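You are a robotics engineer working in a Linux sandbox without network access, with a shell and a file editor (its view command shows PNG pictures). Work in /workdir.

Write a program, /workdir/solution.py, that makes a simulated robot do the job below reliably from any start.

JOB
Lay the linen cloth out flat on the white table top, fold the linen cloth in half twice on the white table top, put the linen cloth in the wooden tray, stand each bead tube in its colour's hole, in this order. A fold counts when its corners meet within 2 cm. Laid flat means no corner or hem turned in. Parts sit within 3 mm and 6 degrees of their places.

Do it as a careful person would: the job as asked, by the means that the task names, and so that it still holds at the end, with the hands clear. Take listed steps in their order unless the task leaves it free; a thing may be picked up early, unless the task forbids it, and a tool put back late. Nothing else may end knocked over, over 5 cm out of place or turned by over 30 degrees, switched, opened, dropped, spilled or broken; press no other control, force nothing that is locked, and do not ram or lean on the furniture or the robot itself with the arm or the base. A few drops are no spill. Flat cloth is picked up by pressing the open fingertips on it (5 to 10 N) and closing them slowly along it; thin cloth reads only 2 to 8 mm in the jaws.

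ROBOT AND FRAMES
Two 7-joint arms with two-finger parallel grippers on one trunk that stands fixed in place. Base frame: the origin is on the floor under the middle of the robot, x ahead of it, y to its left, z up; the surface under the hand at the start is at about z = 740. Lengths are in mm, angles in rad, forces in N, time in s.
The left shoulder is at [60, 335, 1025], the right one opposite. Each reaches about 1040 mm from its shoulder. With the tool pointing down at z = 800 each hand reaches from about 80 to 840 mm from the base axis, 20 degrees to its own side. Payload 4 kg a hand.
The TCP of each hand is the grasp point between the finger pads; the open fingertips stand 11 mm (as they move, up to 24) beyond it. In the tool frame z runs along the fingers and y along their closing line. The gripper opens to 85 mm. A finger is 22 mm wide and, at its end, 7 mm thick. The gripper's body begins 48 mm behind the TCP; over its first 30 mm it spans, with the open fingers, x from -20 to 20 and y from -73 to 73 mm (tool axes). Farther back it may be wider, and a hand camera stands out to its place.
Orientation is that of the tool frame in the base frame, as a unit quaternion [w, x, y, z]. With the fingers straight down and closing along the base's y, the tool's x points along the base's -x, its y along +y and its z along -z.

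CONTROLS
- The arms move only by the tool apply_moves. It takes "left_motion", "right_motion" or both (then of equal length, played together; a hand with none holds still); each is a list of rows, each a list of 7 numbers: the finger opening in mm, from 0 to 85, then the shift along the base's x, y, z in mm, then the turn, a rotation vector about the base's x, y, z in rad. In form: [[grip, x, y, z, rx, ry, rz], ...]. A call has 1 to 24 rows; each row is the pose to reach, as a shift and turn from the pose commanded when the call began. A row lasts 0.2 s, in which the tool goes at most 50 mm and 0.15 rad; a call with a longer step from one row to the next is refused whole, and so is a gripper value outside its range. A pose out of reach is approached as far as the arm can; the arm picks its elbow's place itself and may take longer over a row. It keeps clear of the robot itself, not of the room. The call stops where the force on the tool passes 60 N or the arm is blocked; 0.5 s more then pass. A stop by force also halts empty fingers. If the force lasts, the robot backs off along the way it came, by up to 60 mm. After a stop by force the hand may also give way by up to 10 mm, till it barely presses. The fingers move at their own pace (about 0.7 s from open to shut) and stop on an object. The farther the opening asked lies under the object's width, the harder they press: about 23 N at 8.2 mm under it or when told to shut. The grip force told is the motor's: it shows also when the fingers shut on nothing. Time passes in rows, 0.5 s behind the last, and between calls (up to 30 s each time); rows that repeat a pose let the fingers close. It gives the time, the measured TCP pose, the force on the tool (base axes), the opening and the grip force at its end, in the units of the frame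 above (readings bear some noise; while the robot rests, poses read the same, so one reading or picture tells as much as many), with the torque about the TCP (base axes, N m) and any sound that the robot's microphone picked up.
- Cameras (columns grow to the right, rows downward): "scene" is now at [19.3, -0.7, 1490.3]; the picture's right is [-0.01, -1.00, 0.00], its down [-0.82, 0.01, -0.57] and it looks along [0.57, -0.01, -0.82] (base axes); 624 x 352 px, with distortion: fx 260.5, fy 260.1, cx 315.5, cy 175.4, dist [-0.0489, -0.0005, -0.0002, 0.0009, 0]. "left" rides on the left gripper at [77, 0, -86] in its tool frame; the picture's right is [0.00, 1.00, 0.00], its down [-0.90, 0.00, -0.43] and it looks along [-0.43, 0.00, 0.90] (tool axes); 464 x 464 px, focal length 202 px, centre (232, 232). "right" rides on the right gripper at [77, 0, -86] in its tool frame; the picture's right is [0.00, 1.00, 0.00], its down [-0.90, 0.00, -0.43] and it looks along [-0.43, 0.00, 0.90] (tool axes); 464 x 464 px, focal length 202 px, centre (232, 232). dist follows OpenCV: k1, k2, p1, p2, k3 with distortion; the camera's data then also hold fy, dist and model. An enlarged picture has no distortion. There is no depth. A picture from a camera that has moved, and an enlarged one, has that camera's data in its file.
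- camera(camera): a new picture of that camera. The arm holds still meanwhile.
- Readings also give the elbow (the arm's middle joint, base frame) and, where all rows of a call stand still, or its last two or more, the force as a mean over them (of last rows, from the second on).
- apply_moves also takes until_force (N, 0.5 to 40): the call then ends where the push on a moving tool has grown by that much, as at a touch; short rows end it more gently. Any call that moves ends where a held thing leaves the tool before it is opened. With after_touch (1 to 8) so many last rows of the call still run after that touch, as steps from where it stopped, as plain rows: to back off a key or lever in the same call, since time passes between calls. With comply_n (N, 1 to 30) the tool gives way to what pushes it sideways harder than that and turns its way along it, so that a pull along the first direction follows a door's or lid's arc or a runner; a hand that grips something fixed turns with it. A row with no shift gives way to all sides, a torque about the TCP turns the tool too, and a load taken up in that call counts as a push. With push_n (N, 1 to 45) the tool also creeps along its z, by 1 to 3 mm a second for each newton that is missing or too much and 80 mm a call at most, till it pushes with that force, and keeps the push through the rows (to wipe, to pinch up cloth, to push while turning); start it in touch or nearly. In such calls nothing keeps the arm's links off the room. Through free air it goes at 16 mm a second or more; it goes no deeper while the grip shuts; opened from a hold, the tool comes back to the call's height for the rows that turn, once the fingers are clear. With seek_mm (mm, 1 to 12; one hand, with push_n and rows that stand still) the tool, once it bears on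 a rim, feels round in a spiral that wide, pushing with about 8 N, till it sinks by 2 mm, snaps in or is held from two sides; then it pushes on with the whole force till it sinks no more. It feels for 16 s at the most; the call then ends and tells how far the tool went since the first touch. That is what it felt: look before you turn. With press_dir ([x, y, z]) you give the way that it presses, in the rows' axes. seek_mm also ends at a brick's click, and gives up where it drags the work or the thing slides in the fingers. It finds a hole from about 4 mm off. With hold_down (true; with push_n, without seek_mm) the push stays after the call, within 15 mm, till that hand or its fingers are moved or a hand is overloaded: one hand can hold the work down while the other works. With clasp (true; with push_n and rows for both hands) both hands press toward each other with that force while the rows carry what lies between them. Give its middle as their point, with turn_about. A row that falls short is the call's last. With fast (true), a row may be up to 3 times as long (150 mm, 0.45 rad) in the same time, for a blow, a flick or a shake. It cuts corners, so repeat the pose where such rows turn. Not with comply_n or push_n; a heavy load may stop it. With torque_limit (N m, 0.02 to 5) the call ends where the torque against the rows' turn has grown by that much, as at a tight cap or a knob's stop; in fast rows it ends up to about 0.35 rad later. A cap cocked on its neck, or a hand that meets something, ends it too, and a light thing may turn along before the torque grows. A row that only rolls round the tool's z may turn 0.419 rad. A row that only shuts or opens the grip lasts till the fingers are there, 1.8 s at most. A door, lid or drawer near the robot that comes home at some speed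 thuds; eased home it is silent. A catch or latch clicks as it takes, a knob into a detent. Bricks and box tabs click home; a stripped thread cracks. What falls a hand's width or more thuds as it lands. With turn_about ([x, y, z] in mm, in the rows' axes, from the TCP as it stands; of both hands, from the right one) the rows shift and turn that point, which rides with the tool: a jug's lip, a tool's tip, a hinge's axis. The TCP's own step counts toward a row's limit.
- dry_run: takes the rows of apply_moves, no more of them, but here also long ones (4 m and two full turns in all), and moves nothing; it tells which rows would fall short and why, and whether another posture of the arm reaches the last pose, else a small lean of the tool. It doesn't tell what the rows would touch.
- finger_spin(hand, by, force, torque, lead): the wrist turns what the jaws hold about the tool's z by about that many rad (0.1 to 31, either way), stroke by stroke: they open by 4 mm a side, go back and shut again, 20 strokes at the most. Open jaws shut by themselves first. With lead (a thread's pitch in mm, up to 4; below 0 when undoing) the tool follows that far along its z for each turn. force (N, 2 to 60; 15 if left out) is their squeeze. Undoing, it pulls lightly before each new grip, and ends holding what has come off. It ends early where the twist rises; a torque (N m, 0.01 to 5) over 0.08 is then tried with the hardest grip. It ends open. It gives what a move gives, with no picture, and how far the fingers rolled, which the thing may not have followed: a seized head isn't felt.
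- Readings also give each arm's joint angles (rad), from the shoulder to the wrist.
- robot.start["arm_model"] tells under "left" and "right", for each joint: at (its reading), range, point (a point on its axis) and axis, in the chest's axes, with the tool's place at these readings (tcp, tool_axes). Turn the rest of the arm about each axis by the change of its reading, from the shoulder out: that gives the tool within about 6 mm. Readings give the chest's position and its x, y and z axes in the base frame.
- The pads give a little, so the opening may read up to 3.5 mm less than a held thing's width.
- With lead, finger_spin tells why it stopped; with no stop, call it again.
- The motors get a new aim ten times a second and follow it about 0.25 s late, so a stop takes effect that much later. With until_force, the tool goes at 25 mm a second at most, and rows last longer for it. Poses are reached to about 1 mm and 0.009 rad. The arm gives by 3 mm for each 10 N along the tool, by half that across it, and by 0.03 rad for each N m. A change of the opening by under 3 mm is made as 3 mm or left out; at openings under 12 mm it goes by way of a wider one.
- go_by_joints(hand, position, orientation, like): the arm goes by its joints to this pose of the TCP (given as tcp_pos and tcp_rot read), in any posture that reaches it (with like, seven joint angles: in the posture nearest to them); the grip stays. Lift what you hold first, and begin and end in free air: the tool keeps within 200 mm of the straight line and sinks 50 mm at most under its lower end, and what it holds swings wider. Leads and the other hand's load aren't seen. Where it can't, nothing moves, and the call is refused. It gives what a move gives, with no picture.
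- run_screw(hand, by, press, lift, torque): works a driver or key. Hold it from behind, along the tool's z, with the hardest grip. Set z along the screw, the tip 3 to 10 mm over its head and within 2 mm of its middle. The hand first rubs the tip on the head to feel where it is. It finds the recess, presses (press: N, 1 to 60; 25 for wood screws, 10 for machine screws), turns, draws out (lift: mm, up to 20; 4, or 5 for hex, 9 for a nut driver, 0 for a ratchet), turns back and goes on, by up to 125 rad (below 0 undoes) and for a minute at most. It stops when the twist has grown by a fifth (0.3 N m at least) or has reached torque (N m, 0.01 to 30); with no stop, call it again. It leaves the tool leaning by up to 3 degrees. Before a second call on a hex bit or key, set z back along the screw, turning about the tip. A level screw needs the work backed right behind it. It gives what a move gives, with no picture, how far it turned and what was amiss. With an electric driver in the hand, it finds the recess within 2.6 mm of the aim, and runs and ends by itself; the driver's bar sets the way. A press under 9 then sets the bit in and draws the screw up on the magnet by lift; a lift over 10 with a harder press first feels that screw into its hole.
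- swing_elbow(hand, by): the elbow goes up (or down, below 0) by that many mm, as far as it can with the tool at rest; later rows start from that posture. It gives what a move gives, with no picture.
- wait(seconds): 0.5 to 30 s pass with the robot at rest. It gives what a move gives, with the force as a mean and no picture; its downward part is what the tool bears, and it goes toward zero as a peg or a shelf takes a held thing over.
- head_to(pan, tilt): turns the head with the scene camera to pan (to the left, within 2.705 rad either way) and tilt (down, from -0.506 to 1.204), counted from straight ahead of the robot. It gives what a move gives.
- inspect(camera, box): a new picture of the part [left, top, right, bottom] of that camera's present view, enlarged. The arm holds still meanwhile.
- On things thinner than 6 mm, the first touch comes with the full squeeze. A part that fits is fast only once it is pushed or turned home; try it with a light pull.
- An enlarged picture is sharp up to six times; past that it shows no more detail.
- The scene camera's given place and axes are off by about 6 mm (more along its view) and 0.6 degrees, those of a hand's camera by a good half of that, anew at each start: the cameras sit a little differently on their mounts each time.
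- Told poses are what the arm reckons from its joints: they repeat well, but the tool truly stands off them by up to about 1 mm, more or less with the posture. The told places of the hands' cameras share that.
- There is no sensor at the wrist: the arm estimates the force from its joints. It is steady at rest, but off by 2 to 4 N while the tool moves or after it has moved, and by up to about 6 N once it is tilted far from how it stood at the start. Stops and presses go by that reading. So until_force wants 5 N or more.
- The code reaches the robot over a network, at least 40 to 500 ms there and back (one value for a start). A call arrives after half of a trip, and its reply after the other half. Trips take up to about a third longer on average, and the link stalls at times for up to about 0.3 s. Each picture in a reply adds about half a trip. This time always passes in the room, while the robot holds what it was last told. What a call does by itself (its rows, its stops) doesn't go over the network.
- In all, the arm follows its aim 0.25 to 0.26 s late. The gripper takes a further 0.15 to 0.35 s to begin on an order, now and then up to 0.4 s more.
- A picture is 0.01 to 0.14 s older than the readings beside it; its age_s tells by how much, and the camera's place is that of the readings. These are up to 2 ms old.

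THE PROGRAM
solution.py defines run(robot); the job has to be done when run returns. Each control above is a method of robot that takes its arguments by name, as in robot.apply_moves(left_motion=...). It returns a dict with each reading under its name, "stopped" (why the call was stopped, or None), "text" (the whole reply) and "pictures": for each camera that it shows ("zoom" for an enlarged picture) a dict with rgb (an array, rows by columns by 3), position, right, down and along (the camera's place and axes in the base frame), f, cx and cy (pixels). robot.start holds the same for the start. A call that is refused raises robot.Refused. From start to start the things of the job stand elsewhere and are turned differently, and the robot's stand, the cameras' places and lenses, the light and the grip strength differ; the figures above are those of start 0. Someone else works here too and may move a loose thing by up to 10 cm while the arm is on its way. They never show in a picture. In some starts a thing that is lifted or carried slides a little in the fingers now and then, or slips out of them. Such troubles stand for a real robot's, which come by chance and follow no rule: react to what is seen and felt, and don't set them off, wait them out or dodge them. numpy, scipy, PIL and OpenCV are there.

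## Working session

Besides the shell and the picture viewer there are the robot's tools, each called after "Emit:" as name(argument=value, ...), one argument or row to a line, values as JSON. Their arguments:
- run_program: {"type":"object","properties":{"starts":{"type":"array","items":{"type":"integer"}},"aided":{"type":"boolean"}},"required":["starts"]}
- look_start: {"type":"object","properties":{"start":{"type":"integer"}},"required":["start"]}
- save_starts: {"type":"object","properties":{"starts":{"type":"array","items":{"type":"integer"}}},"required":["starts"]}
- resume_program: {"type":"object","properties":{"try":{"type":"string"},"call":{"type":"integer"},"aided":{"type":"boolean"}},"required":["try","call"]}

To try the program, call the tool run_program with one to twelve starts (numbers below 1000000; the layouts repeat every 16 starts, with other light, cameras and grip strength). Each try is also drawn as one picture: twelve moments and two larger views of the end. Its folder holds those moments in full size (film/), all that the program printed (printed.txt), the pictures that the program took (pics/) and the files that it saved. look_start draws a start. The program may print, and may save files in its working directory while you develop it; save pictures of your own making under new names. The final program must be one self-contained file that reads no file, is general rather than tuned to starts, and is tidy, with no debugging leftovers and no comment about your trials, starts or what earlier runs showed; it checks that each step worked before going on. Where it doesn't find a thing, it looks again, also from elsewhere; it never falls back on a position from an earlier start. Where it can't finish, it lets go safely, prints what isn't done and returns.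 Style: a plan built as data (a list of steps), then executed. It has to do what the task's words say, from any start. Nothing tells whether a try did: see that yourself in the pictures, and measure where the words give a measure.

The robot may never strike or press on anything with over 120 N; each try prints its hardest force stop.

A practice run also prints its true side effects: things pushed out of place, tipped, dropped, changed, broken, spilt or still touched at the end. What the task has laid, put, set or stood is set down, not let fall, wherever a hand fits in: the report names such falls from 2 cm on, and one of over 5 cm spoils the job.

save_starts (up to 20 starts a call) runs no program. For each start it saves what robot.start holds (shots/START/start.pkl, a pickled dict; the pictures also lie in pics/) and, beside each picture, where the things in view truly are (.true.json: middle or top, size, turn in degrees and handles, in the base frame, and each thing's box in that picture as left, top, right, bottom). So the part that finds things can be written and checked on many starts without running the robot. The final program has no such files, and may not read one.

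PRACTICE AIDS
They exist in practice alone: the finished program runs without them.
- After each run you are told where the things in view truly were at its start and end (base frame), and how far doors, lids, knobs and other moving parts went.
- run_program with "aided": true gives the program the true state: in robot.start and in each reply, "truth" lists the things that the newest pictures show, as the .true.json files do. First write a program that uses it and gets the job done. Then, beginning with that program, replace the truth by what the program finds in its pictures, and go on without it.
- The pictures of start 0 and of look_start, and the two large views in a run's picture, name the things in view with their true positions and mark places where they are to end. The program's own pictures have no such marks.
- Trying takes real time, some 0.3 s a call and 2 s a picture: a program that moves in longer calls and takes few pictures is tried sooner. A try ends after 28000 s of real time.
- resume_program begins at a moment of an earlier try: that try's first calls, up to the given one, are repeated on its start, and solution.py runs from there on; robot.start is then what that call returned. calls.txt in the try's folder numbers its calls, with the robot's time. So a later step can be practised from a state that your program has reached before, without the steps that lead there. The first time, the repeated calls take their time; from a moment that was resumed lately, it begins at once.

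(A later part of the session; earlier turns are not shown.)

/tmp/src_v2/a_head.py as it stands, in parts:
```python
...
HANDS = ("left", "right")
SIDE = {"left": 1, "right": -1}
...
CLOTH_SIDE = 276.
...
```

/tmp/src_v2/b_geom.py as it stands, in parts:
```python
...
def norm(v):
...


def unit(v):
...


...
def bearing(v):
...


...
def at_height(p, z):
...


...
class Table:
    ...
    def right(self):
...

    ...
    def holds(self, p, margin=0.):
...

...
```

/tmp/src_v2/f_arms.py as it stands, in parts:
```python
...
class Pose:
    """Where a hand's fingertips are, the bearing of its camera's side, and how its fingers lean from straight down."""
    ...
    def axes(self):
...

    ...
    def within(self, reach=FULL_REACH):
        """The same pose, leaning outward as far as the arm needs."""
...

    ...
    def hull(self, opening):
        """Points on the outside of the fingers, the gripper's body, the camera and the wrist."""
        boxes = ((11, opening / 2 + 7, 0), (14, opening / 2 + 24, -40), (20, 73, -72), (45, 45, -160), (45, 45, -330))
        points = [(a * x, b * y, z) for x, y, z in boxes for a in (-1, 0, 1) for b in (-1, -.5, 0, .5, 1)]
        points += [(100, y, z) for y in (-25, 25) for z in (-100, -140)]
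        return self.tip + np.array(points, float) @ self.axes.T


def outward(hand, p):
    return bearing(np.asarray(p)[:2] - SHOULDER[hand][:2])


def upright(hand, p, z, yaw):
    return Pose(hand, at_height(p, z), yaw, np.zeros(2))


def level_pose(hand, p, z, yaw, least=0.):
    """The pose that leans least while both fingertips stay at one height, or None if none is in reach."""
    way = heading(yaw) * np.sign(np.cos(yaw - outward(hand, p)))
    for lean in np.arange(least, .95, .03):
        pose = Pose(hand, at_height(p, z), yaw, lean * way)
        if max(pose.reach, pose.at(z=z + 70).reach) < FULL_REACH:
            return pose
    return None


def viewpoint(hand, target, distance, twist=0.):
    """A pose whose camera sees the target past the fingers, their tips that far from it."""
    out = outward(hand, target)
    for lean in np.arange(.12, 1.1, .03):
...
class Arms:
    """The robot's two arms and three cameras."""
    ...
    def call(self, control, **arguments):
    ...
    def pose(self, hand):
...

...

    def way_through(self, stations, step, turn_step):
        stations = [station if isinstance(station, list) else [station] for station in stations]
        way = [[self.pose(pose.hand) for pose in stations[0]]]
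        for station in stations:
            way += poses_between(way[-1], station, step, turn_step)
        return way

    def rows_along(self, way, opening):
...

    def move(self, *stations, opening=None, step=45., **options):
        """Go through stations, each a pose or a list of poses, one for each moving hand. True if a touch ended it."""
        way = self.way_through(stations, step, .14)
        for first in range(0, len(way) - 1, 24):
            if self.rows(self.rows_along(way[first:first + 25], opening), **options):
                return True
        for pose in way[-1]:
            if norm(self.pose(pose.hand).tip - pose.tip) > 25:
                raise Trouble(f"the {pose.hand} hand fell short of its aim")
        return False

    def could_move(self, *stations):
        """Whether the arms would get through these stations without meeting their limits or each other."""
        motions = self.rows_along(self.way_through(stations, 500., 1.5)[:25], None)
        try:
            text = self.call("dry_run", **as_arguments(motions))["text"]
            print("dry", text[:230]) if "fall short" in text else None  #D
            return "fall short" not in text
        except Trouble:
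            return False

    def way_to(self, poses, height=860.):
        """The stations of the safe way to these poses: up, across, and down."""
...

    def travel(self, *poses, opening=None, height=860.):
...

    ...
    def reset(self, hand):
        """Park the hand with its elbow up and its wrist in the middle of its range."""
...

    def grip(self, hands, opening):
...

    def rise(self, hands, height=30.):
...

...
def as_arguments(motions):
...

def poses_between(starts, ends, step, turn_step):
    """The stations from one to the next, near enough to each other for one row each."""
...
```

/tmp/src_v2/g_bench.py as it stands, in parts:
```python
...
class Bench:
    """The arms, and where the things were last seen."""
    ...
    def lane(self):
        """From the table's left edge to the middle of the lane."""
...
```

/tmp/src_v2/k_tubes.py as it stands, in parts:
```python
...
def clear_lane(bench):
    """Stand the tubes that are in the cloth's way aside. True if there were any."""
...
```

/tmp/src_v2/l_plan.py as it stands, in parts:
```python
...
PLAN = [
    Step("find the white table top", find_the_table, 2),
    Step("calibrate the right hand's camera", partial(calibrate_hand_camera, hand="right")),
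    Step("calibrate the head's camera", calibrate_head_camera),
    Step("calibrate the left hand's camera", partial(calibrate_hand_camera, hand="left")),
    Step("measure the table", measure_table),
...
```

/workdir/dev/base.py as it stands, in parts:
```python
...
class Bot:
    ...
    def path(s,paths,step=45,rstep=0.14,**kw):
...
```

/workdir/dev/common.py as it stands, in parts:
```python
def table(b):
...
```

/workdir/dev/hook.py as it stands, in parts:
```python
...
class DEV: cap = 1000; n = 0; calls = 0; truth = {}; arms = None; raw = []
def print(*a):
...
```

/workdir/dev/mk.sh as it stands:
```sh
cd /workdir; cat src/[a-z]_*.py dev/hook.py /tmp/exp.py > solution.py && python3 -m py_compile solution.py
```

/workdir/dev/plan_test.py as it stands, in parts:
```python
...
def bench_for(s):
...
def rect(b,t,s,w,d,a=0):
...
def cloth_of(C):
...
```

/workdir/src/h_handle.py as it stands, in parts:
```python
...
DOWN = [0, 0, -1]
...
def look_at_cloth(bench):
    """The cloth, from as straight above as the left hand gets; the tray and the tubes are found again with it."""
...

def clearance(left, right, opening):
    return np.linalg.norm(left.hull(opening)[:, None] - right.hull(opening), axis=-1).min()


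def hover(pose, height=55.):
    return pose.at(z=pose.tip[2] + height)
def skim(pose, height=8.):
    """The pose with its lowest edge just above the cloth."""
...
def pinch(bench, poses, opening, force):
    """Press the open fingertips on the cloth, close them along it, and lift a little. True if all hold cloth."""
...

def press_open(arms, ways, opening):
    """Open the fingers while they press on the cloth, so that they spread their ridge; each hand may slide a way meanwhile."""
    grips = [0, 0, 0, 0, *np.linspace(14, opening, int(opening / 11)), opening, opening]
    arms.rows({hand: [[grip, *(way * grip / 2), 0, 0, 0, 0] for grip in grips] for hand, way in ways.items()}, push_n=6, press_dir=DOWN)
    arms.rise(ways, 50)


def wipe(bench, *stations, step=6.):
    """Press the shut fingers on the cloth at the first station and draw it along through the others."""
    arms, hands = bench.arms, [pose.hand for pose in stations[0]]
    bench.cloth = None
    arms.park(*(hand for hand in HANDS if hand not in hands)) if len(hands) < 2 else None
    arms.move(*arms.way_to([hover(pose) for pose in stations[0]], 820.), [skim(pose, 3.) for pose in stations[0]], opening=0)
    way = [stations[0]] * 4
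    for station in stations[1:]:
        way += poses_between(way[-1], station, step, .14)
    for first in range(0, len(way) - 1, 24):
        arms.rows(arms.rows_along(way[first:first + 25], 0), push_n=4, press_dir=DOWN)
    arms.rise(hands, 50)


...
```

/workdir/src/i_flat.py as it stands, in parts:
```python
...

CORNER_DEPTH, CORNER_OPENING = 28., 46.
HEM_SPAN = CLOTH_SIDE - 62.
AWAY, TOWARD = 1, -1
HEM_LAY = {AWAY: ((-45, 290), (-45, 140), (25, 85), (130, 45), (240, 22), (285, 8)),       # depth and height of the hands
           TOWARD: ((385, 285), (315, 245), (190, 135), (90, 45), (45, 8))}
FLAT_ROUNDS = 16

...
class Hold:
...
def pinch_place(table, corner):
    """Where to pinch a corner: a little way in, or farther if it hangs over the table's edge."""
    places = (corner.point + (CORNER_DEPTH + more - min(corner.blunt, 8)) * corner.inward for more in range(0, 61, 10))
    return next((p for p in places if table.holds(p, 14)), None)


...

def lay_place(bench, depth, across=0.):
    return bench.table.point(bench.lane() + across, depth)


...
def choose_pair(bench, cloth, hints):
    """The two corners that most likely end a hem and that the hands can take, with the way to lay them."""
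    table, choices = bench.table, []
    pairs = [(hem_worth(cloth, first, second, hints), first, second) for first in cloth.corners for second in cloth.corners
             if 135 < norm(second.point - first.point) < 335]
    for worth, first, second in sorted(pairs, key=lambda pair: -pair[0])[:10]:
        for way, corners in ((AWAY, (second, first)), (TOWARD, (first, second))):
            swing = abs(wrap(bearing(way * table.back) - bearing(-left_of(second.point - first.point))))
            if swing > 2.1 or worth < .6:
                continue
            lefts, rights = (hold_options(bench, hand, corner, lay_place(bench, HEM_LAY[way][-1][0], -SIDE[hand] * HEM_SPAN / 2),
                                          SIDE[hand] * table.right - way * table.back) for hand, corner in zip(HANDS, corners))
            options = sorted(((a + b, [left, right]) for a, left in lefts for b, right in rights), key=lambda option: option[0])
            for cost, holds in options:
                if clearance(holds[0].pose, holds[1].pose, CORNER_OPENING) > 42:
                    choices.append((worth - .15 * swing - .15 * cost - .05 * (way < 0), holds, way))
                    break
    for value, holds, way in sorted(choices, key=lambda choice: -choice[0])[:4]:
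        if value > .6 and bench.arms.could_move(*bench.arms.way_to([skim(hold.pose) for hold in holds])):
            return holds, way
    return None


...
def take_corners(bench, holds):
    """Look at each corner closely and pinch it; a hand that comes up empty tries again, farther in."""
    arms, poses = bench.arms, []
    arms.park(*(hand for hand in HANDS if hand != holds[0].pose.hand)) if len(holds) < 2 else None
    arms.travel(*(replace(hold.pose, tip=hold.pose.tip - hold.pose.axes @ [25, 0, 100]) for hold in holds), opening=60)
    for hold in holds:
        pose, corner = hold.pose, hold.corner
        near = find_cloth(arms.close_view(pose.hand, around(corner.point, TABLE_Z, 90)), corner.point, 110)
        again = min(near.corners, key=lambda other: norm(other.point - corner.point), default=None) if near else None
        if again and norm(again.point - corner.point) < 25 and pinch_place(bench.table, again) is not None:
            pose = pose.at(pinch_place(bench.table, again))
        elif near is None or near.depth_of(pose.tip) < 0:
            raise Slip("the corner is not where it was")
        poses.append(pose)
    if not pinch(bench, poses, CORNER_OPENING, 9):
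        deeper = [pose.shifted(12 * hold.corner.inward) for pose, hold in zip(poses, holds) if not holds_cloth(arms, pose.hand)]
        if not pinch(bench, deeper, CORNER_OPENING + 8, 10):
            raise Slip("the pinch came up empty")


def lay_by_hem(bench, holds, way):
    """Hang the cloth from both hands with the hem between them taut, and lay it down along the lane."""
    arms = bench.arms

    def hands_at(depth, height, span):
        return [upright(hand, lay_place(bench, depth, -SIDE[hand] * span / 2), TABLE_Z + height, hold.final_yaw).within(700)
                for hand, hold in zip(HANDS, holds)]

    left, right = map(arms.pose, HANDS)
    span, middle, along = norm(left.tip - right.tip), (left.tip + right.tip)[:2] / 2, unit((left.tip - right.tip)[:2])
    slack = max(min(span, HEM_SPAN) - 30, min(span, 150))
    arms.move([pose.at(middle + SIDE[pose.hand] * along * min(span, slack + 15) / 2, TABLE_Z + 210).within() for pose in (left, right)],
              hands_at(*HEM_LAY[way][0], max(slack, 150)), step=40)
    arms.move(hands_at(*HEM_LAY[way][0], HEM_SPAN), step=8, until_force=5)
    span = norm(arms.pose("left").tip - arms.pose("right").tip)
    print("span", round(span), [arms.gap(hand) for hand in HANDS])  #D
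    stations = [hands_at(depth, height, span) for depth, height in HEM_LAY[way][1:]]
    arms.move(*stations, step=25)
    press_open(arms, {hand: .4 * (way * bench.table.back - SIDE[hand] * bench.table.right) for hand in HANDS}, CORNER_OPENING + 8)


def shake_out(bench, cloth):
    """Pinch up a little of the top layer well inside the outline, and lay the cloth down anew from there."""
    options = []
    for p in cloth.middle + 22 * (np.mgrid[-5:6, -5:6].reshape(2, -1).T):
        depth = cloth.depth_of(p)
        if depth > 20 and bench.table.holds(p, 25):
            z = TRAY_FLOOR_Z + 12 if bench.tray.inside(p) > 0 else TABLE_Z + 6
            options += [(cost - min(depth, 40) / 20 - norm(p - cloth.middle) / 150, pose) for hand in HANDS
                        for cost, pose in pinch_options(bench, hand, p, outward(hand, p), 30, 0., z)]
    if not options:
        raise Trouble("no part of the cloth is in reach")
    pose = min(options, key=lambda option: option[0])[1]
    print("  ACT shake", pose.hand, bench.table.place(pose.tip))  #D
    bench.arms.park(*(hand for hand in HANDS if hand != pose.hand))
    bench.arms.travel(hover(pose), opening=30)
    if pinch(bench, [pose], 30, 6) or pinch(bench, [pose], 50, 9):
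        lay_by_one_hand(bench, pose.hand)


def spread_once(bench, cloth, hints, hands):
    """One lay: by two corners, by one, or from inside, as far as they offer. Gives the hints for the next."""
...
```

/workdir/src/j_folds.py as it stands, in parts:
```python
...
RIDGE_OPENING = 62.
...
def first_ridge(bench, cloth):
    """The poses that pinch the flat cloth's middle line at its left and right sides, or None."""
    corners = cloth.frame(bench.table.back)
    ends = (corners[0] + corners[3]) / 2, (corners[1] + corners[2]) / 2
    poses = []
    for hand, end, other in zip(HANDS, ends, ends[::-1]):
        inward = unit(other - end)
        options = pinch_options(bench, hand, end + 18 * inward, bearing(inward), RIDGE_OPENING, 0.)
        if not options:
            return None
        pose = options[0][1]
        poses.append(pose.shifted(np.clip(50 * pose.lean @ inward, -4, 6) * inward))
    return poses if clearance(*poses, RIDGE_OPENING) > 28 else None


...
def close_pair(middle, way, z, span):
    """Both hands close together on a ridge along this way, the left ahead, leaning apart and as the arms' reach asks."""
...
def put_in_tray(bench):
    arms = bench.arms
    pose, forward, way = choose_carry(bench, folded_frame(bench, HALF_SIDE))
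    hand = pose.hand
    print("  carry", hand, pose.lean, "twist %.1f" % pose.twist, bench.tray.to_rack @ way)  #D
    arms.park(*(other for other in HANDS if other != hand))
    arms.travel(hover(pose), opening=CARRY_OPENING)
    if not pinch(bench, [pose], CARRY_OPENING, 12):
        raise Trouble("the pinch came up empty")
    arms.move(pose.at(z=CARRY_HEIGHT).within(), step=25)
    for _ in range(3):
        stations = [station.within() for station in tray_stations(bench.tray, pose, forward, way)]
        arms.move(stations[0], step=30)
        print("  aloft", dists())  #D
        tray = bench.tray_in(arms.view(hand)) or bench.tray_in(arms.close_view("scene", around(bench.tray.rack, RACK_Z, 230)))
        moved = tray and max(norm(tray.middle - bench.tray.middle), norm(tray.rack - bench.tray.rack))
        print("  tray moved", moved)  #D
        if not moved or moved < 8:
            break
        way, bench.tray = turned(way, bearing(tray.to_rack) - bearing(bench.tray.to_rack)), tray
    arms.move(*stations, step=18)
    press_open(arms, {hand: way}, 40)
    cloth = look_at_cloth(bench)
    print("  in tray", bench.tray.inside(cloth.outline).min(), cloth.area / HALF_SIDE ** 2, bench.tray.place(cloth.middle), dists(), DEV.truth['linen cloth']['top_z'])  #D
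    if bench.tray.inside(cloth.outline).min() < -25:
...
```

View /tmp/a.png

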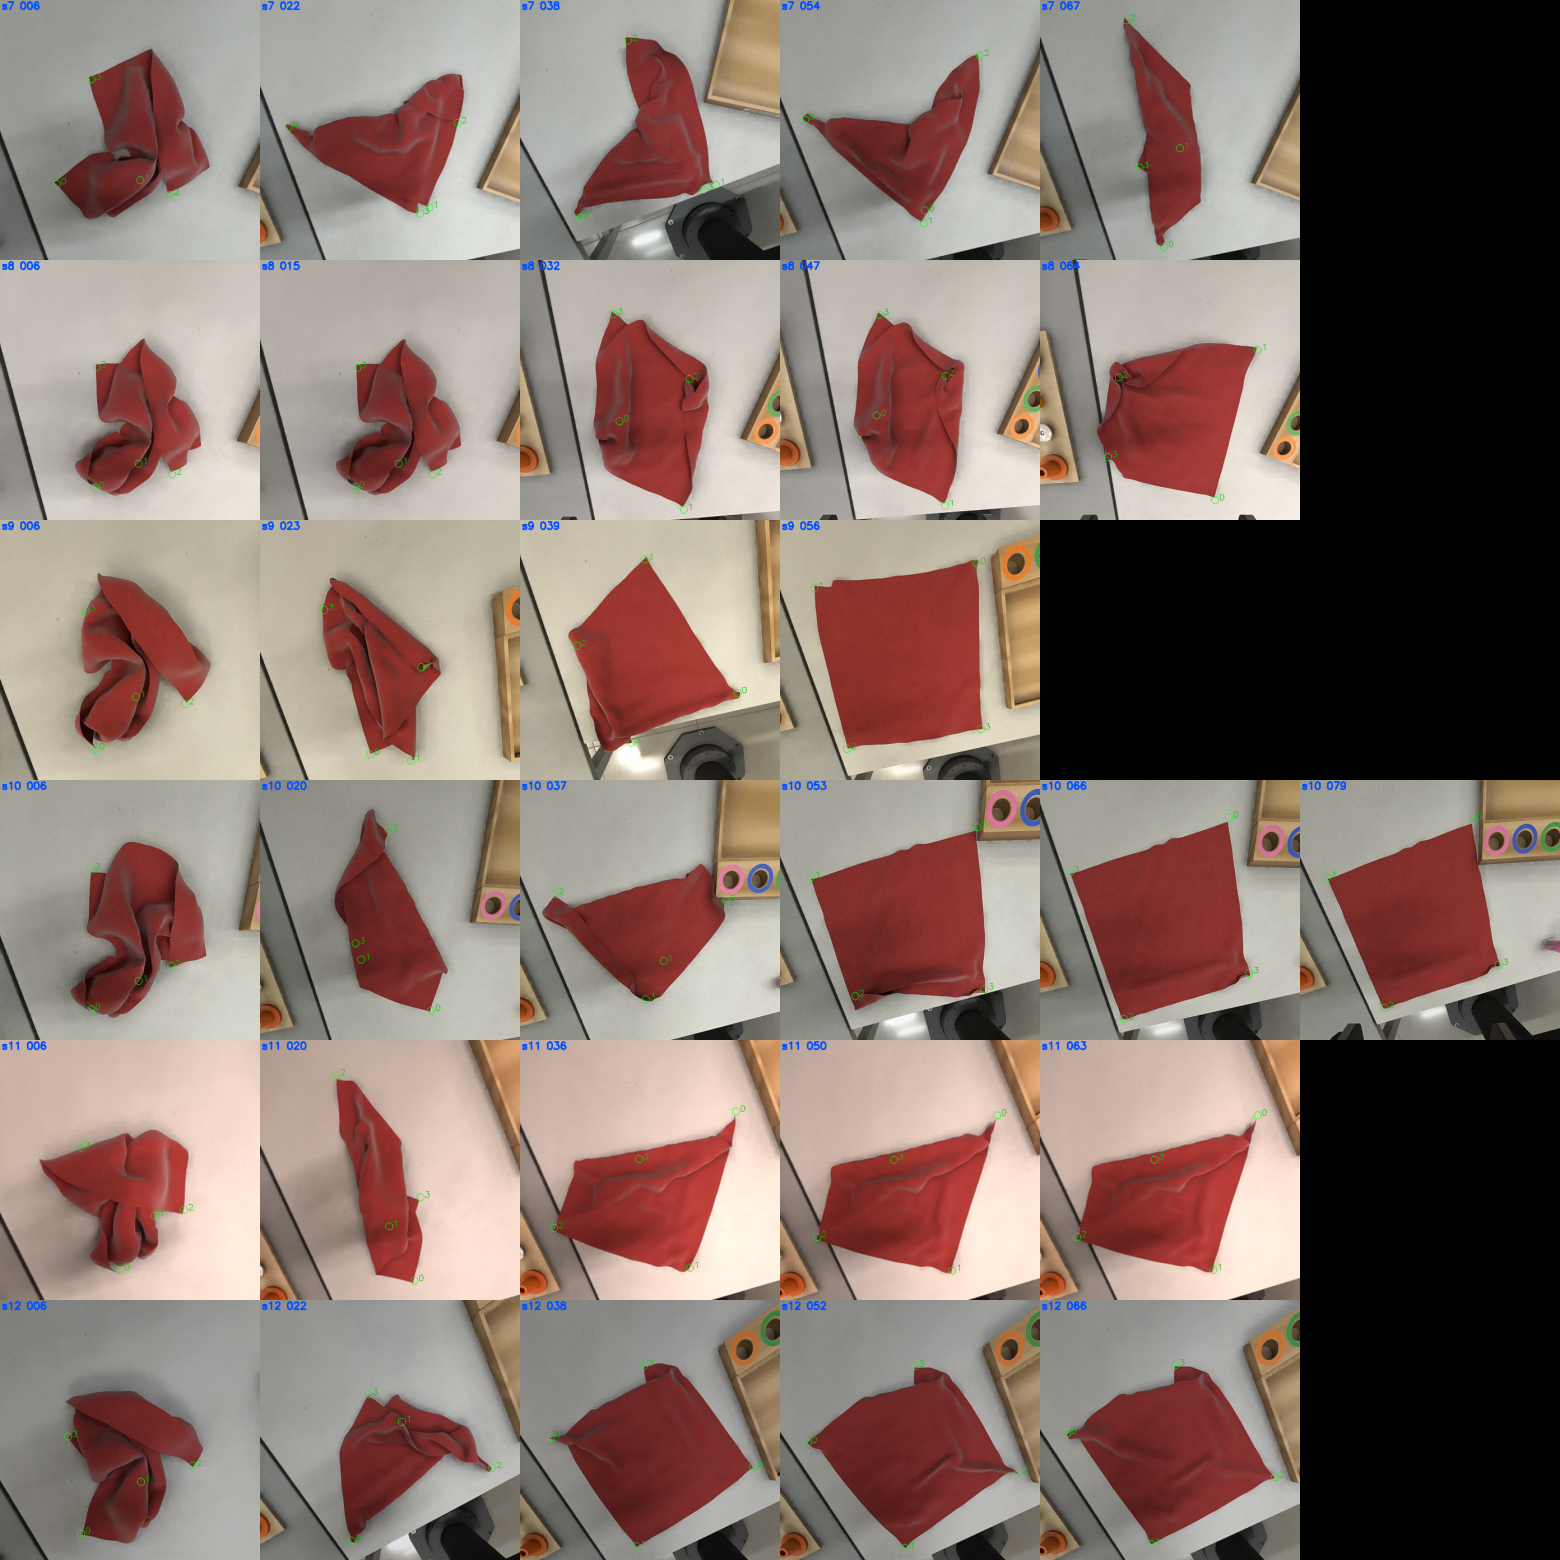

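```bash
cd /workdir; sed -n 7,12p runs/040_start8/calls.txt | cut -c1-300; sed -n 23,26p runs/040_start8/calls.txt | cut -c1-300; ls runs/040_start8/film runs/040_start8 | head -50; cat dev/kin.py; cat dev/load.py
```

```text
7 20.7 s dry_run
8 27.1 s apply_moves
9 28.6 s apply_moves
10 34.5 s apply_moves
11 35.8 s apply_moves
12 39.2 s apply_moves
23 66.3 s apply_moves
24 72.4 s apply_moves
25 76.4 s apply_moves
26 78.1 s apply_moves
runs/040_start8:
calls.txt
d003_quick.pkl
d004_look_over.pkl
d006_look_at_cloth.pkl
d013_look_over.pkl
d015_look_at_cloth.pkl
d019_take_corners.pkl
d020_take_corners.pkl
d030_look_over.pkl
d032_look_at_cloth.pkl
d035_take_corners.pkl
d036_take_corners.pkl
d045_look_over.pkl
d047_look_at_cloth.pkl
d050_take_corners.pkl
d051_take_corners.pkl
d062_look_over.pkl
d064_look_at_cloth.pkl
d067_take_corners.pkl
d068_take_corners.pkl
film
film.png
log.txt
pics
printed.txt
solution.py

runs/040_start8/film:
00_0s.png
01_13s.png
02_27s.png
03_40s.png
04_65s.png
05_78s.png
06_95s.png
07_114s.png
08_144s.png
09_166s.png
10_199s.png
11_215s.png
def rodr(a,t):
    K=np.array([[0,-a[2],a[1]],[a[2],0,-a[0]],[-a[1],a[0],0]])
    return np.eye(3)+np.sin(t)*K+(1-np.cos(t))*K@K
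class Kin:
    def __init__(s,start,h):
        m=start['arm_model'][h]; s.at=np.array(m['at']); s.P=np.array(m['point']); s.A=np.array([unit(a) for a in m['axis']])
        s.tcp=np.array(m['tcp']); s.R=np.array(m['tool_axes']).T; s.rng=np.array(m['range']); s.o=np.array(start['chest position'])
    def fk(s,q):
        R=np.eye(3);t=s.o.copy();P=[];A=[]
        for i in range(7):
            P.append(R@s.P[i]+t);A.append(R@s.A[i])
            Ri=rodr(s.A[i],q[i]-s.at[i]); t=t+R@(s.P[i]-Ri@s.P[i]); R=R@Ri
        return R@s.tcp+t,R@s.R,np.array(P),np.array(A)
    def ik(s,p,R,q0,it=60):
        q=np.array(q0,float)
        for _ in range(it):
            x,Rx,P,A=s.fk(q); e=np.r_[(p-x)/300,Rot.from_matrix(R@Rx.T).as_rotvec()]
            if np.linalg.norm(e)<1e-3: break
            J=np.vstack([np.cross(A,x-P).T/300,A.T])
            d=J.T@np.linalg.solve(J@J.T+1e-3*np.eye(6),e); d*=min(1,.4/np.abs(d).max())
            q=np.clip(q+d,s.rng[:,0],s.rng[:,1])
        return q,np.linalg.norm(e)
import sys,glob,pickle,os,time
sys.path.insert(0,'/workdir/dev')
from view import load
from mont import mont
for _f in sorted(glob.glob('/workdir/src/[a-z]_*.py')): exec(compile(open(_f).read(),_f,'exec'))
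def tru(p,n): return [t for t in p['truth'] if t['name']==n]
def true_table(p):
    t=tru(p,'white table top')[0]; y=np.radians(t['yaw']); back=heading(y+np.pi/2)
    return Table(np.array(t['top'][:2])+340*left_of(back)-312.5*back,back)
def true_tray(p):
    T=tru(p,'wooden tray'); top=np.array([t for t in T if 'top' in t][0]['top'][:2]); c=[t for t in T if 'centre' in t][0]; mid=np.array(c['centre'][:2])
    y=np.radians(c['yaw']); u=max((heading(y+k*np.pi/2) for k in range(4)),key=lambda u:u@(mid-top))
    return Tray((top+mid-25*u)/2,u)
np.set_printoptions(precision=1,suppress=True,linewidth=200)
```

View /workdir/runs/040_start9/film.png

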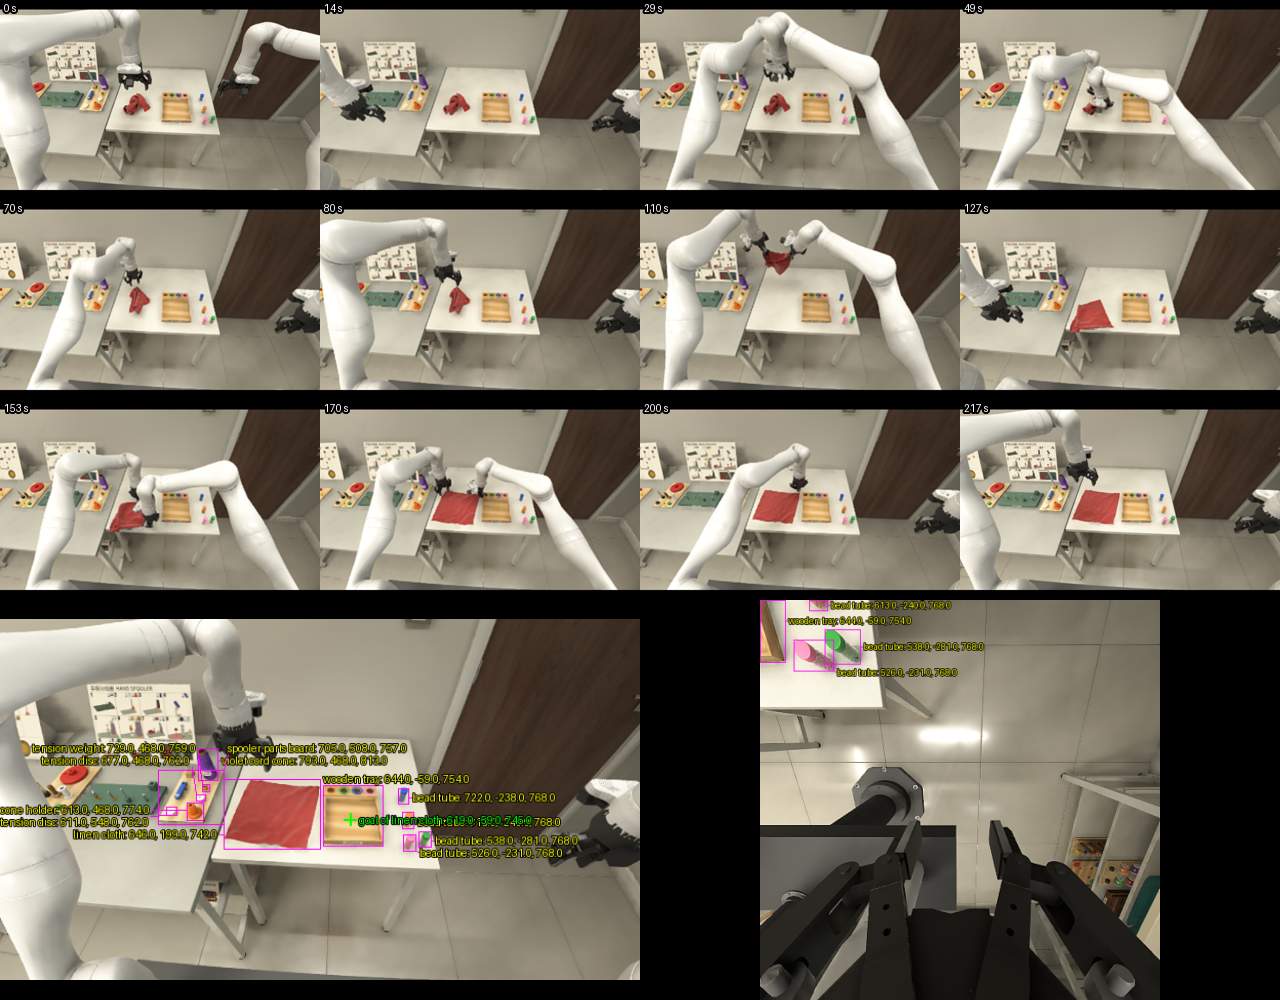

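```bash
cd /workdir; cat > /tmp/exp.py <<'E'
import re
def exp(robot):
    a=Arms(robot)
    for h in HANDS: a.reset(h)
    a.grip(HANDS,0)
    m=np.array([520.,150.]); out=[]
    for way in (np.array([0,1.]),unit([1,1.]),unit([1,.15])):
      for yl,yr in ((0,0),(-.8,.8),(.8,-.8),(-1.57,1.57),(1.57,-1.57),(-1.57,0),(0,1.57),(-1.57,-1.57),(-2.3,2.3),(-.8,2.3)):
        for lean in (0,.2):
            def P(s): return [Pose(h,at_height(m+SIDE[h]*way*s/2,800),y+bearing(way)-np.pi/2,-SIDE[h]*lean*way) for h,y in zip(HANDS,(yl,yr))]
            if max(abs(p.twist) for p in P(200))>2.4: continue
            spans=list(range(260,59,-10))
            w=a.way_through([P(300)],600.,1.5); n=len(w)-1; w+=[P(s) for s in spans]; w=w[:25]
            t=a.call('dry_run',**as_arguments(a.rows_along(w,None)))['text']
            rows=[int(x) for x in re.findall(r'row (\d+): the arm would meet',t)]
            s=spans[min(rows)-n-1] if rows and min(rows)>n else None
            print(way.round(2),yl,yr,lean,s,t[:150].replace('\n',' ') if s is None else ''); out.append((P(s) if s else None))
    pickle.dump([[(p.hand,p.tip,p.yaw,p.lean) for p in x] for x in out if x],open('meet.pkl','wb'))
E
sh dev/mk.sh
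```

```text
(no output)
```

Emit:
run_program(
  starts=[4],
  aided=true,
)

```text
start 4: the program ran to its end; ended at 17 s after 45 calls; force stops 0; side effects: none; picture: runs/041_start4/film.png
truly, at the start (base frame, mm): linen cloth middle [567.0, 162.0, 760.0], its own corners [[488.0, 203.0, 762.0], [552.0, 154.0, 741.0], [514.0, 107.0, 741.0], [656.0, 209.0, 741.0]], 23% lying open; white table top top [672.0, 23.0, 740.0], turned -90.0 degrees; wooden tray top [670.0, -54.0, 745.0], turned 165.0 degrees; wooden tray middle [663.0, -78.0, 754.0], turned 165.0 degrees; bead tube middle [460.0, -34.0, 768.0], turned -60.0 degrees; bead tube middle [493.0, -203.0, 768.0], turned -27.0 degrees; bead tube middle [737.0, -282.0, 768.0], turned -27.0 degrees; bead tube middle [562.0, -262.0, 768.0], turned 70.0 degrees; cone holder middle [513.0, 468.0, 774.0], turned -90.0 degrees; tension disc middle [577.0, 468.0, 762.0], turned -90.0 degrees; tension weight middle [629.0, 468.0, 759.0], turned -90.0 degrees; violet cord cone middle [693.0, 468.0, 813.0], turned -90.0 degrees; spooler parts board middle [605.0, 508.0, 757.0], turned -90.0 degrees; tension disc middle [511.0, 548.0, 762.0], turned -90.0 degrees; guide arm middle [604.0, 548.0, 765.0], turned -90.0 degrees; guide mast middle [695.0, 548.0, 835.0], turned -90.0 degrees
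truly, at the end (base frame, mm): linen cloth middle [567.0, 162.0, 760.0], its own corners [[488.0, 203.0, 762.0], [552.0, 154.0, 741.0], [514.0, 107.0, 741.0], [656.0, 209.0, 741.0]], 23% lying open; white table top top [672.0, 23.0, 740.0], turned -90.0 degrees; wooden tray top [670.0, -54.0, 745.0], turned 165.0 degrees; wooden tray middle [663.0, -78.0, 754.0], turned 165.0 degrees; bead tube middle [460.0, -34.0, 768.0], turned -60.0 degrees; bead tube middle [493.0, -203.0, 768.0], turned -27.0 degrees; bead tube middle [737.0, -282.0, 768.0], turned -27.0 degrees; bead tube middle [562.0, -262.0, 768.0], turned 70.0 degrees; cone holder middle [513.0, 468.0, 774.0], turned -90.0 degrees; tension disc middle [511.0, 548.0, 762.0], turned -90.0 degrees; tension disc middle [577.0, 468.0, 762.0], turned -90.0 degrees; guide arm middle [604.0, 548.0, 765.0], turned -90.0 degrees; spooler parts board middle [605.0, 508.0, 757.0], turned -90.0 degrees; tension weight middle [629.0, 468.0, 759.0], turned -90.0 degrees; guide mast middle [695.0, 548.0, 835.0], turned -90.0 degrees; violet cord cone middle [693.0, 468.0, 813.0], turned -90.0 degrees
```

```bash
cd /workdir; cut -d']' -f2- runs/041_start4/log.txt | cut -c1-200
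```

```text
 [0. 1.] 0 0 0 100 
 [0. 1.] 0 0 0.2 None every row is in reach
 [0. 1.] -0.8 0.8 0 None every row is in reach
 [0. 1.] -0.8 0.8 0.2 None every row is in reach
 [0. 1.] 0.8 -0.8 0 100 
 [0. 1.] 0.8 -0.8 0.2 None every row is in reach
 [0. 1.] -1.57 1.57 0 None every row is in reach
 [0. 1.] -1.57 1.57 0.2 None every row is in reach
 [0. 1.] 1.57 -1.57 0 None every row is in reach
 [0. 1.] 1.57 -1.57 0.2 None every row is in reach
 [0. 1.] -1.57 0 0 100 
 [0. 1.] -1.57 0 0.2 None every row is in reach
 [0. 1.] 0 1.57 0 None every row is in reach
 [0. 1.] 0 1.57 0.2 None every row is in reach
 [0. 1.] -1.57 -1.57 0 None every row is in reach
 [0. 1.] -1.57 -1.57 0.2 None every row is in reach
 [0. 1.] -2.3 2.3 0 None every row is in reach
 [0. 1.] -2.3 2.3 0.2 None every row is in reach
 [0. 1.] -0.8 2.3 0 None every row is in reach
 [0. 1.] -0.8 2.3 0.2 None every row is in reach
 [0.7 0.7] 0 0 0 None every row is in reach
 [0.7 0.7] 0 0 0.2 None every row is in reach
 [0.7 0.7] -0.8 0.8 0 90 
 [0.7 0.7] -0.8 0.8 0.2 None every row is in reach
 [0.7 0.7] -1.57 1.57 0 None every row is in reach
 [0.7 0.7] -1.57 1.57 0.2 None every row is in reach
 [0.7 0.7] -1.57 0 0 None every row is in reach
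 [0.7 0.7] -1.57 0 0.2 None every row is in reach
 [0.7 0.7] 0 1.57 0 None every row is in reach
 [0.7 0.7] 0 1.57 0.2 None every row is in reach
 [0.7 0.7] -0.8 2.3 0 None every row is in reach
 [0.7 0.7] -0.8 2.3 0.2 None every row is in reach
 [1.  0.1] 0 0 0 100 
 [1.  0.1] 0 0 0.2 None every row is in reach
 [1.  0.1] -0.8 0.8 0 None every row is in reach
 [1.  0.1] -0.8 0.8 0.2 None every row is in reach
 [1.  0.1] 1.57 -1.57 0 None right hand would fall short: row 3, 4, 5, 6, 7, 8, 9, 10, 11, 12, 13, 14, 15, 16, 17, 18, 19, 20, 21, 22, 23, 24 (row 3: joint 7 at its end (1 is at t
 [1.  0.1] 1.57 -1.57 0.2 None right hand would fall short: row 3, 4, 5, 6, 7, 8, 9, 10, 11, 12, 13, 14, 15, 16, 17, 18, 19, 20, 21, 22, 23, 24 (row 3: the arm would meet the robot'
 [1.  0.1] 0 1.57 0 None every row is in reach
 [1.  0.1] 0 1.57 0.2 None every row is in reach
 [1.  0.1] -0.8 2.3 0 None every row is in reach
 [1.  0.1] -0.8 2.3 0.2 None every row is in reach
```

```bash
cd /workdir; python3 - <<'E'
p='src/f_arms.py'; s=open(p).read()
s=s.replace('''        return self.tip + np.array(points, float) @ self.axes.T

''','''        return self.tip + np.array(points, float) @ self.axes.T

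    def balls(self, opening):
        """The middles and radii of balls that cover the fingers, the gripper's body, the camera and the wrist."""
        pairs = ((opening / 2 + 4, -10, 14), (opening / 2 + 12, -45, 18), (opening / 4 + 24, -85, 30))
        balls = np.array([(0, side * y, z, radius) for y, z, radius in pairs for side in (-1, 1)] + [(80, 0, -122, 35)]
                         + [(0, 0, z, radius) for z, radius in ((-125, 45), (-175, 48), (-225, 50), (-280, 55), (-333, 60))])
        return self.tip + balls[:, :3] @ self.axes.T, balls[:, 3]


def clearance(left, right, opening):
    (left_middles, left_radii), (right_middles, right_radii) = left.balls(opening), right.balls(opening)
    return (np.linalg.norm(left_middles[:, None] - right_middles, axis=-1) - left_radii[:, None] - right_radii).min()


def apart(poses, opening):
    """The poses of one or both hands; both lean away from each other as far as they need to stay clear."""
    for _ in range(20 if len(poses) == 2 else 0):
        if clearance(*poses, opening) > 12:
            break
        poses = [replace(pose, lean=pose.lean + .03 * unit((other.tip - pose.tip)[:2])) for pose, other in zip(poses, poses[::-1])]
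    return poses

''',1)
s=s.replace('''    def way_through(self, stations, step, turn_step):
        stations = [station if isinstance(station, list) else [station] for station in stations]
        way = [[self.pose(pose.hand) for pose in stations[0]]]
        for station in stations:
            way += poses_between(way[-1], station, step, turn_step)
        return way
''','''    def way_through(self, stations, step, turn_step, opening):
        stations = [station if isinstance(station, list) else [station] for station in stations]
        way = [[self.pose(pose.hand) for pose in stations[0]]]
        for start, end in zip(way[:1] + stations, stations):
            for between in poses_between(start, end, step, turn_step):
                way += poses_between(way[-1], apart(between, opening), step + 2, turn_step + .005)
        return way
''')
s=s.replace("way = self.way_through(stations, step, .14)","way = self.way_through(stations, step, .14, max(self.opening.values()) if opening is None else opening)")
s=s.replace("self.way_through(stations, 500., 1.5)[:25]","self.way_through(stations, 500., 1.5, 60.)[:25]")
open(p,'w').write(s)

p='src/h_handle.py'; s=open(p).read()
s=s.replace('''def clearance(left, right, opening):
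    return np.linalg.norm(left.hull(opening)[:, None] - right.hull(opening), axis=-1).min()


''','')
a=s.index('def press_open'); b=s.index('def wipe')
s=s[:a]+'''def press_open(arms, ways, opening):
    """Open the fingers while they press on the cloth, so that they spread their ridge; then slide each hand its way."""
    grips = [0, 0, 0, 0, *np.linspace(14, opening, int(opening / 11)), opening, opening]
    shares = np.linspace(0, 1, int(max(map(norm, ways.values())) / 7) + 1)[1:]
    rows = [(grip, 0.) for grip in grips] + [(opening, share) for share in shares]
    arms.rows({hand: [[grip, *(share * way), -grip ** 2 / 650, 0, 0, 0] for grip, share in rows] for hand, way in ways.items()},
              push_n=6, press_dir=DOWN)
    arms.rise(ways, 50)


'''+s[b:]
open(p,'w').write(s)

p='src/i_flat.py'; s=open(p).read()
s=s.replace("CORNER_DEPTH, CORNER_OPENING = 28., 46.\nHEM_SPAN = CLOTH_SIDE - 62.","CORNER_DEPTH, CORNER_OPENING = 34., 46.\nHEM_SPAN = CLOTH_SIDE - 68.")
a=s.index('HEM_LAY = {'); b=s.index('FLAT_ROUNDS')
s=s[:a]+'''HEM_LAY = {AWAY: ((-45, 290), (-45, 140), (25, 90), (130, 60), (275, 50)),       # depth and height of the hands
           TOWARD: ((390, 285), (320, 245), (195, 135), (110, 65), (70, 50))}
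'''+s[b:]
s=s.replace('''    places = (corner.point + (CORNER_DEPTH + more - min(corner.blunt, 8)) * corner.inward for more in range(0, 61, 10))''',
'''    depth = np.clip(17 / np.sin(np.radians(corner.angle / 2) + .01), CORNER_DEPTH - min(corner.blunt, 8), 60)
    places = (corner.point + (depth + more) * corner.inward for more in range(0, 61, 10))''')
s=s.replace("if clearance(holds[0].pose, holds[1].pose, CORNER_OPENING) > 42:","if clearance(holds[0].pose, holds[1].pose, 60) > 25:")
s=s.replace("bench.arms.could_move(*bench.arms.way_to([skim(hold.pose) for hold in holds]))","bench.arms.could_move(*bench.arms.way_to([peering(hold.pose) for hold in holds]), [skim(hold.pose) for hold in holds])")
s=s.replace("arms.travel(*(replace(hold.pose, tip=hold.pose.tip - hold.pose.axes @ [25, 0, 100]) for hold in holds), opening=60)","arms.travel(*(peering(hold.pose) for hold in holds), opening=60)")
s=s.replace('''def lay_place(''','''def peering(pose):
    """The pose from which the hand's camera sees the place of this pinch."""
    return replace(pose, tip=pose.tip - pose.axes @ [12, 0, 100])


def lay_place(''',1)
a=s.index('    arms.move(*stations, step=25)\n    press_open'); b=s.index('def shake_out')
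s=s[:a]+'''    arms.move(*stations, step=25)
    arms.move([skim(pose, 4.) for pose in hands_at(HEM_LAY[way][-1][0] - way * 25, 0, span - 30)], step=14)
    press_open(arms, {hand: 58 * way * bench.table.back - 26 * SIDE[hand] * bench.table.right for hand in HANDS}, CORNER_OPENING + 4)


'''+s[b:]
open(p,'w').write(s)
p='src/j_folds.py'; s=open(p).read()
s=s.replace("clearance(*poses, RIDGE_OPENING) > 28","clearance(*poses, RIDGE_OPENING) > 14")
s=s.replace("press_open(arms, {hand: way}, 40)","press_open(arms, {hand: 20 * way}, 40)")
open(p,'w').write(s)
E
cat > /tmp/t.py <<'E'
import sys; sys.path.insert(0,'/workdir/dev')
from plan_test import *
m=np.array([520.,150.]); w=np.array([1.,0])
print(clearance(*close_pair(m,w,740,96),62), clearance(*close_pair(m,w,740,96),0))
for s in (150,170,214):
    P=[Pose(h,at_height(m+SIDE[h]*np.array([0,s/2]),800),-SIDE[h]*2.35,np.zeros(2)) for h in HANDS]; print(s,clearance(*P,0),[p.lean for p in apart(P,0)])
for s in range(16):
    b=bench_for(s); b.tubes={}; c=cloth_of(rect(b,b.lane(),175,277,277)); P=first_ridge(b,c); print(s,P and clearance(*P,62),[round(upright(h,lay_place(b,d,-SIDE[h]*104),740+z,0).within(700).lean@[1,0],2) for h in HANDS for d,z in ((390,285),(308,0))])
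E
python3 /tmp/t.py
cat > /tmp/exp.py <<'E'
def exp(robot):
    DEV.cap=470
    b=Bench(robot)
    for st in PLAN[:5]: st.action(b)
    hints,best,idle=[],0.,0
    while True:
        cloth=look_at_cloth(b)
        if b.arms.reading['clock']>420: return
        if clear_lane(b): cloth=look_at_cloth(b)
        share = cloth.area / CLOTH_SIDE ** 2
        idle, best = 0 if share > min(best + .06, .66) else idle + 1, max(best, share)
        hands = 2 if idle < 2 else 1 if idle == 2 else 0
        hints = spread_once(b, cloth, hints, hands)
        if not hands: best = 0.
E
sh dev/mk.sh
```

```text
31.496274143037922 31.496274143037922
150 -33.835736446535066 [array([ 0. , -0.2]), array([0. , 0.2])]
170 -13.83573644653508 [array([ 0. , -0.1]), array([0. , 0.1])]
214 30.16426355346492 [array([0., 0.]), array([0., 0.])]
0 48.338591237777734 [np.float64(0.85), np.float64(0.47), np.float64(0.48), np.float64(0.2)]
1 None [np.float64(0.22), np.float64(0.0), np.float64(0.47), np.float64(0.13)]
2 62.495476432366445 [np.float64(0.85), np.float64(0.48), np.float64(0.57), np.float64(0.32)]
3 None [np.float64(0.36), np.float64(0.0), np.float64(0.56), np.float64(0.19)]
4 None [np.float64(0.22), np.float64(0.0), np.float64(0.49), np.float64(0.13)]
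5 44.78330067680194 [np.float64(0.87), np.float64(0.49), np.float64(0.5), np.float64(0.23)]
6 None [np.float64(0.36), np.float64(0.0), np.float64(0.57), np.float64(0.22)]
7 None [np.float64(0.22), np.float64(0.0), np.float64(0.49), np.float64(0.15)]
8 15.582075512128512 [np.float64(0.36), np.float64(0.0), np.float64(0.65), np.float64(0.32)]
9 15.582075512128512 [np.float64(0.5), np.float64(0.04), np.float64(0.7), np.float64(0.34)]
10 None [np.float64(0.22), np.float64(0.0), np.float64(0.49), np.float64(0.15)]
11 None [np.float64(0.24), np.float64(0.0), np.float64(0.42), np.float64(0.05)]
12 None [np.float64(0.25), np.float64(0.0), np.float64(0.38), np.float64(0.0)]
13 65.53251564668261 [np.float64(0.83), np.float64(0.44), np.float64(0.54), np.float64(0.29)]
14 None [np.float64(0.26), np.float64(0.0), np.float64(0.39), np.float64(0.0)]
15 15.582075512128512 [np.float64(0.36), np.float64(0.0), np.float64(0.65), np.float64(0.32)]
```

```bash
cd /workdir; sed -i 's/\[(80, 0, -122, 35)\]/[(78, 0, -120, 31)]/' src/f_arms.py; python3 /tmp/t.py | cut -c1-40 | tr '\n' '|'; sh dev/mk.sh
```

```text
35.75348487623303 35.75348487623303|150 -22.989843035371734 [array([ 0. , -0|170 -2.9898430353717345 [array([ 0. , -0|214 41.010156964628266 [array([0., 0.]),|0 54.734209522869406 [np.float64(0.85), |1 23.0 [np.float64(0.22), np.float64(0.0|2 68.35668142033845 [np.float64(0.85), n|3 23.0 [np.float64(0.36), np.float64(0.0|4 23.0 [np.float64(0.22), np.float64(0.0|5 51.10235201993726 [np.float64(0.87), n|6 23.0 [np.float64(0.36), np.float64(0.0|7 23.0 [np.float64(0.22), np.float64(0.0|8 27.44736228977854 [np.float64(0.36), n|9 27.44736228977854 [np.float64(0.5), np|10 23.0 [np.float64(0.22), np.float64(0.|11 23.0 [np.float64(0.24), np.float64(0.|12 23.0 [np.float64(0.25), np.float64(0.|13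 71.58654079311992 [np.float64(0.83), |14 23.0 [np.float64(0.26), np.float64(0.|15 27.44736228977854 [np.float64(0.36), |
```

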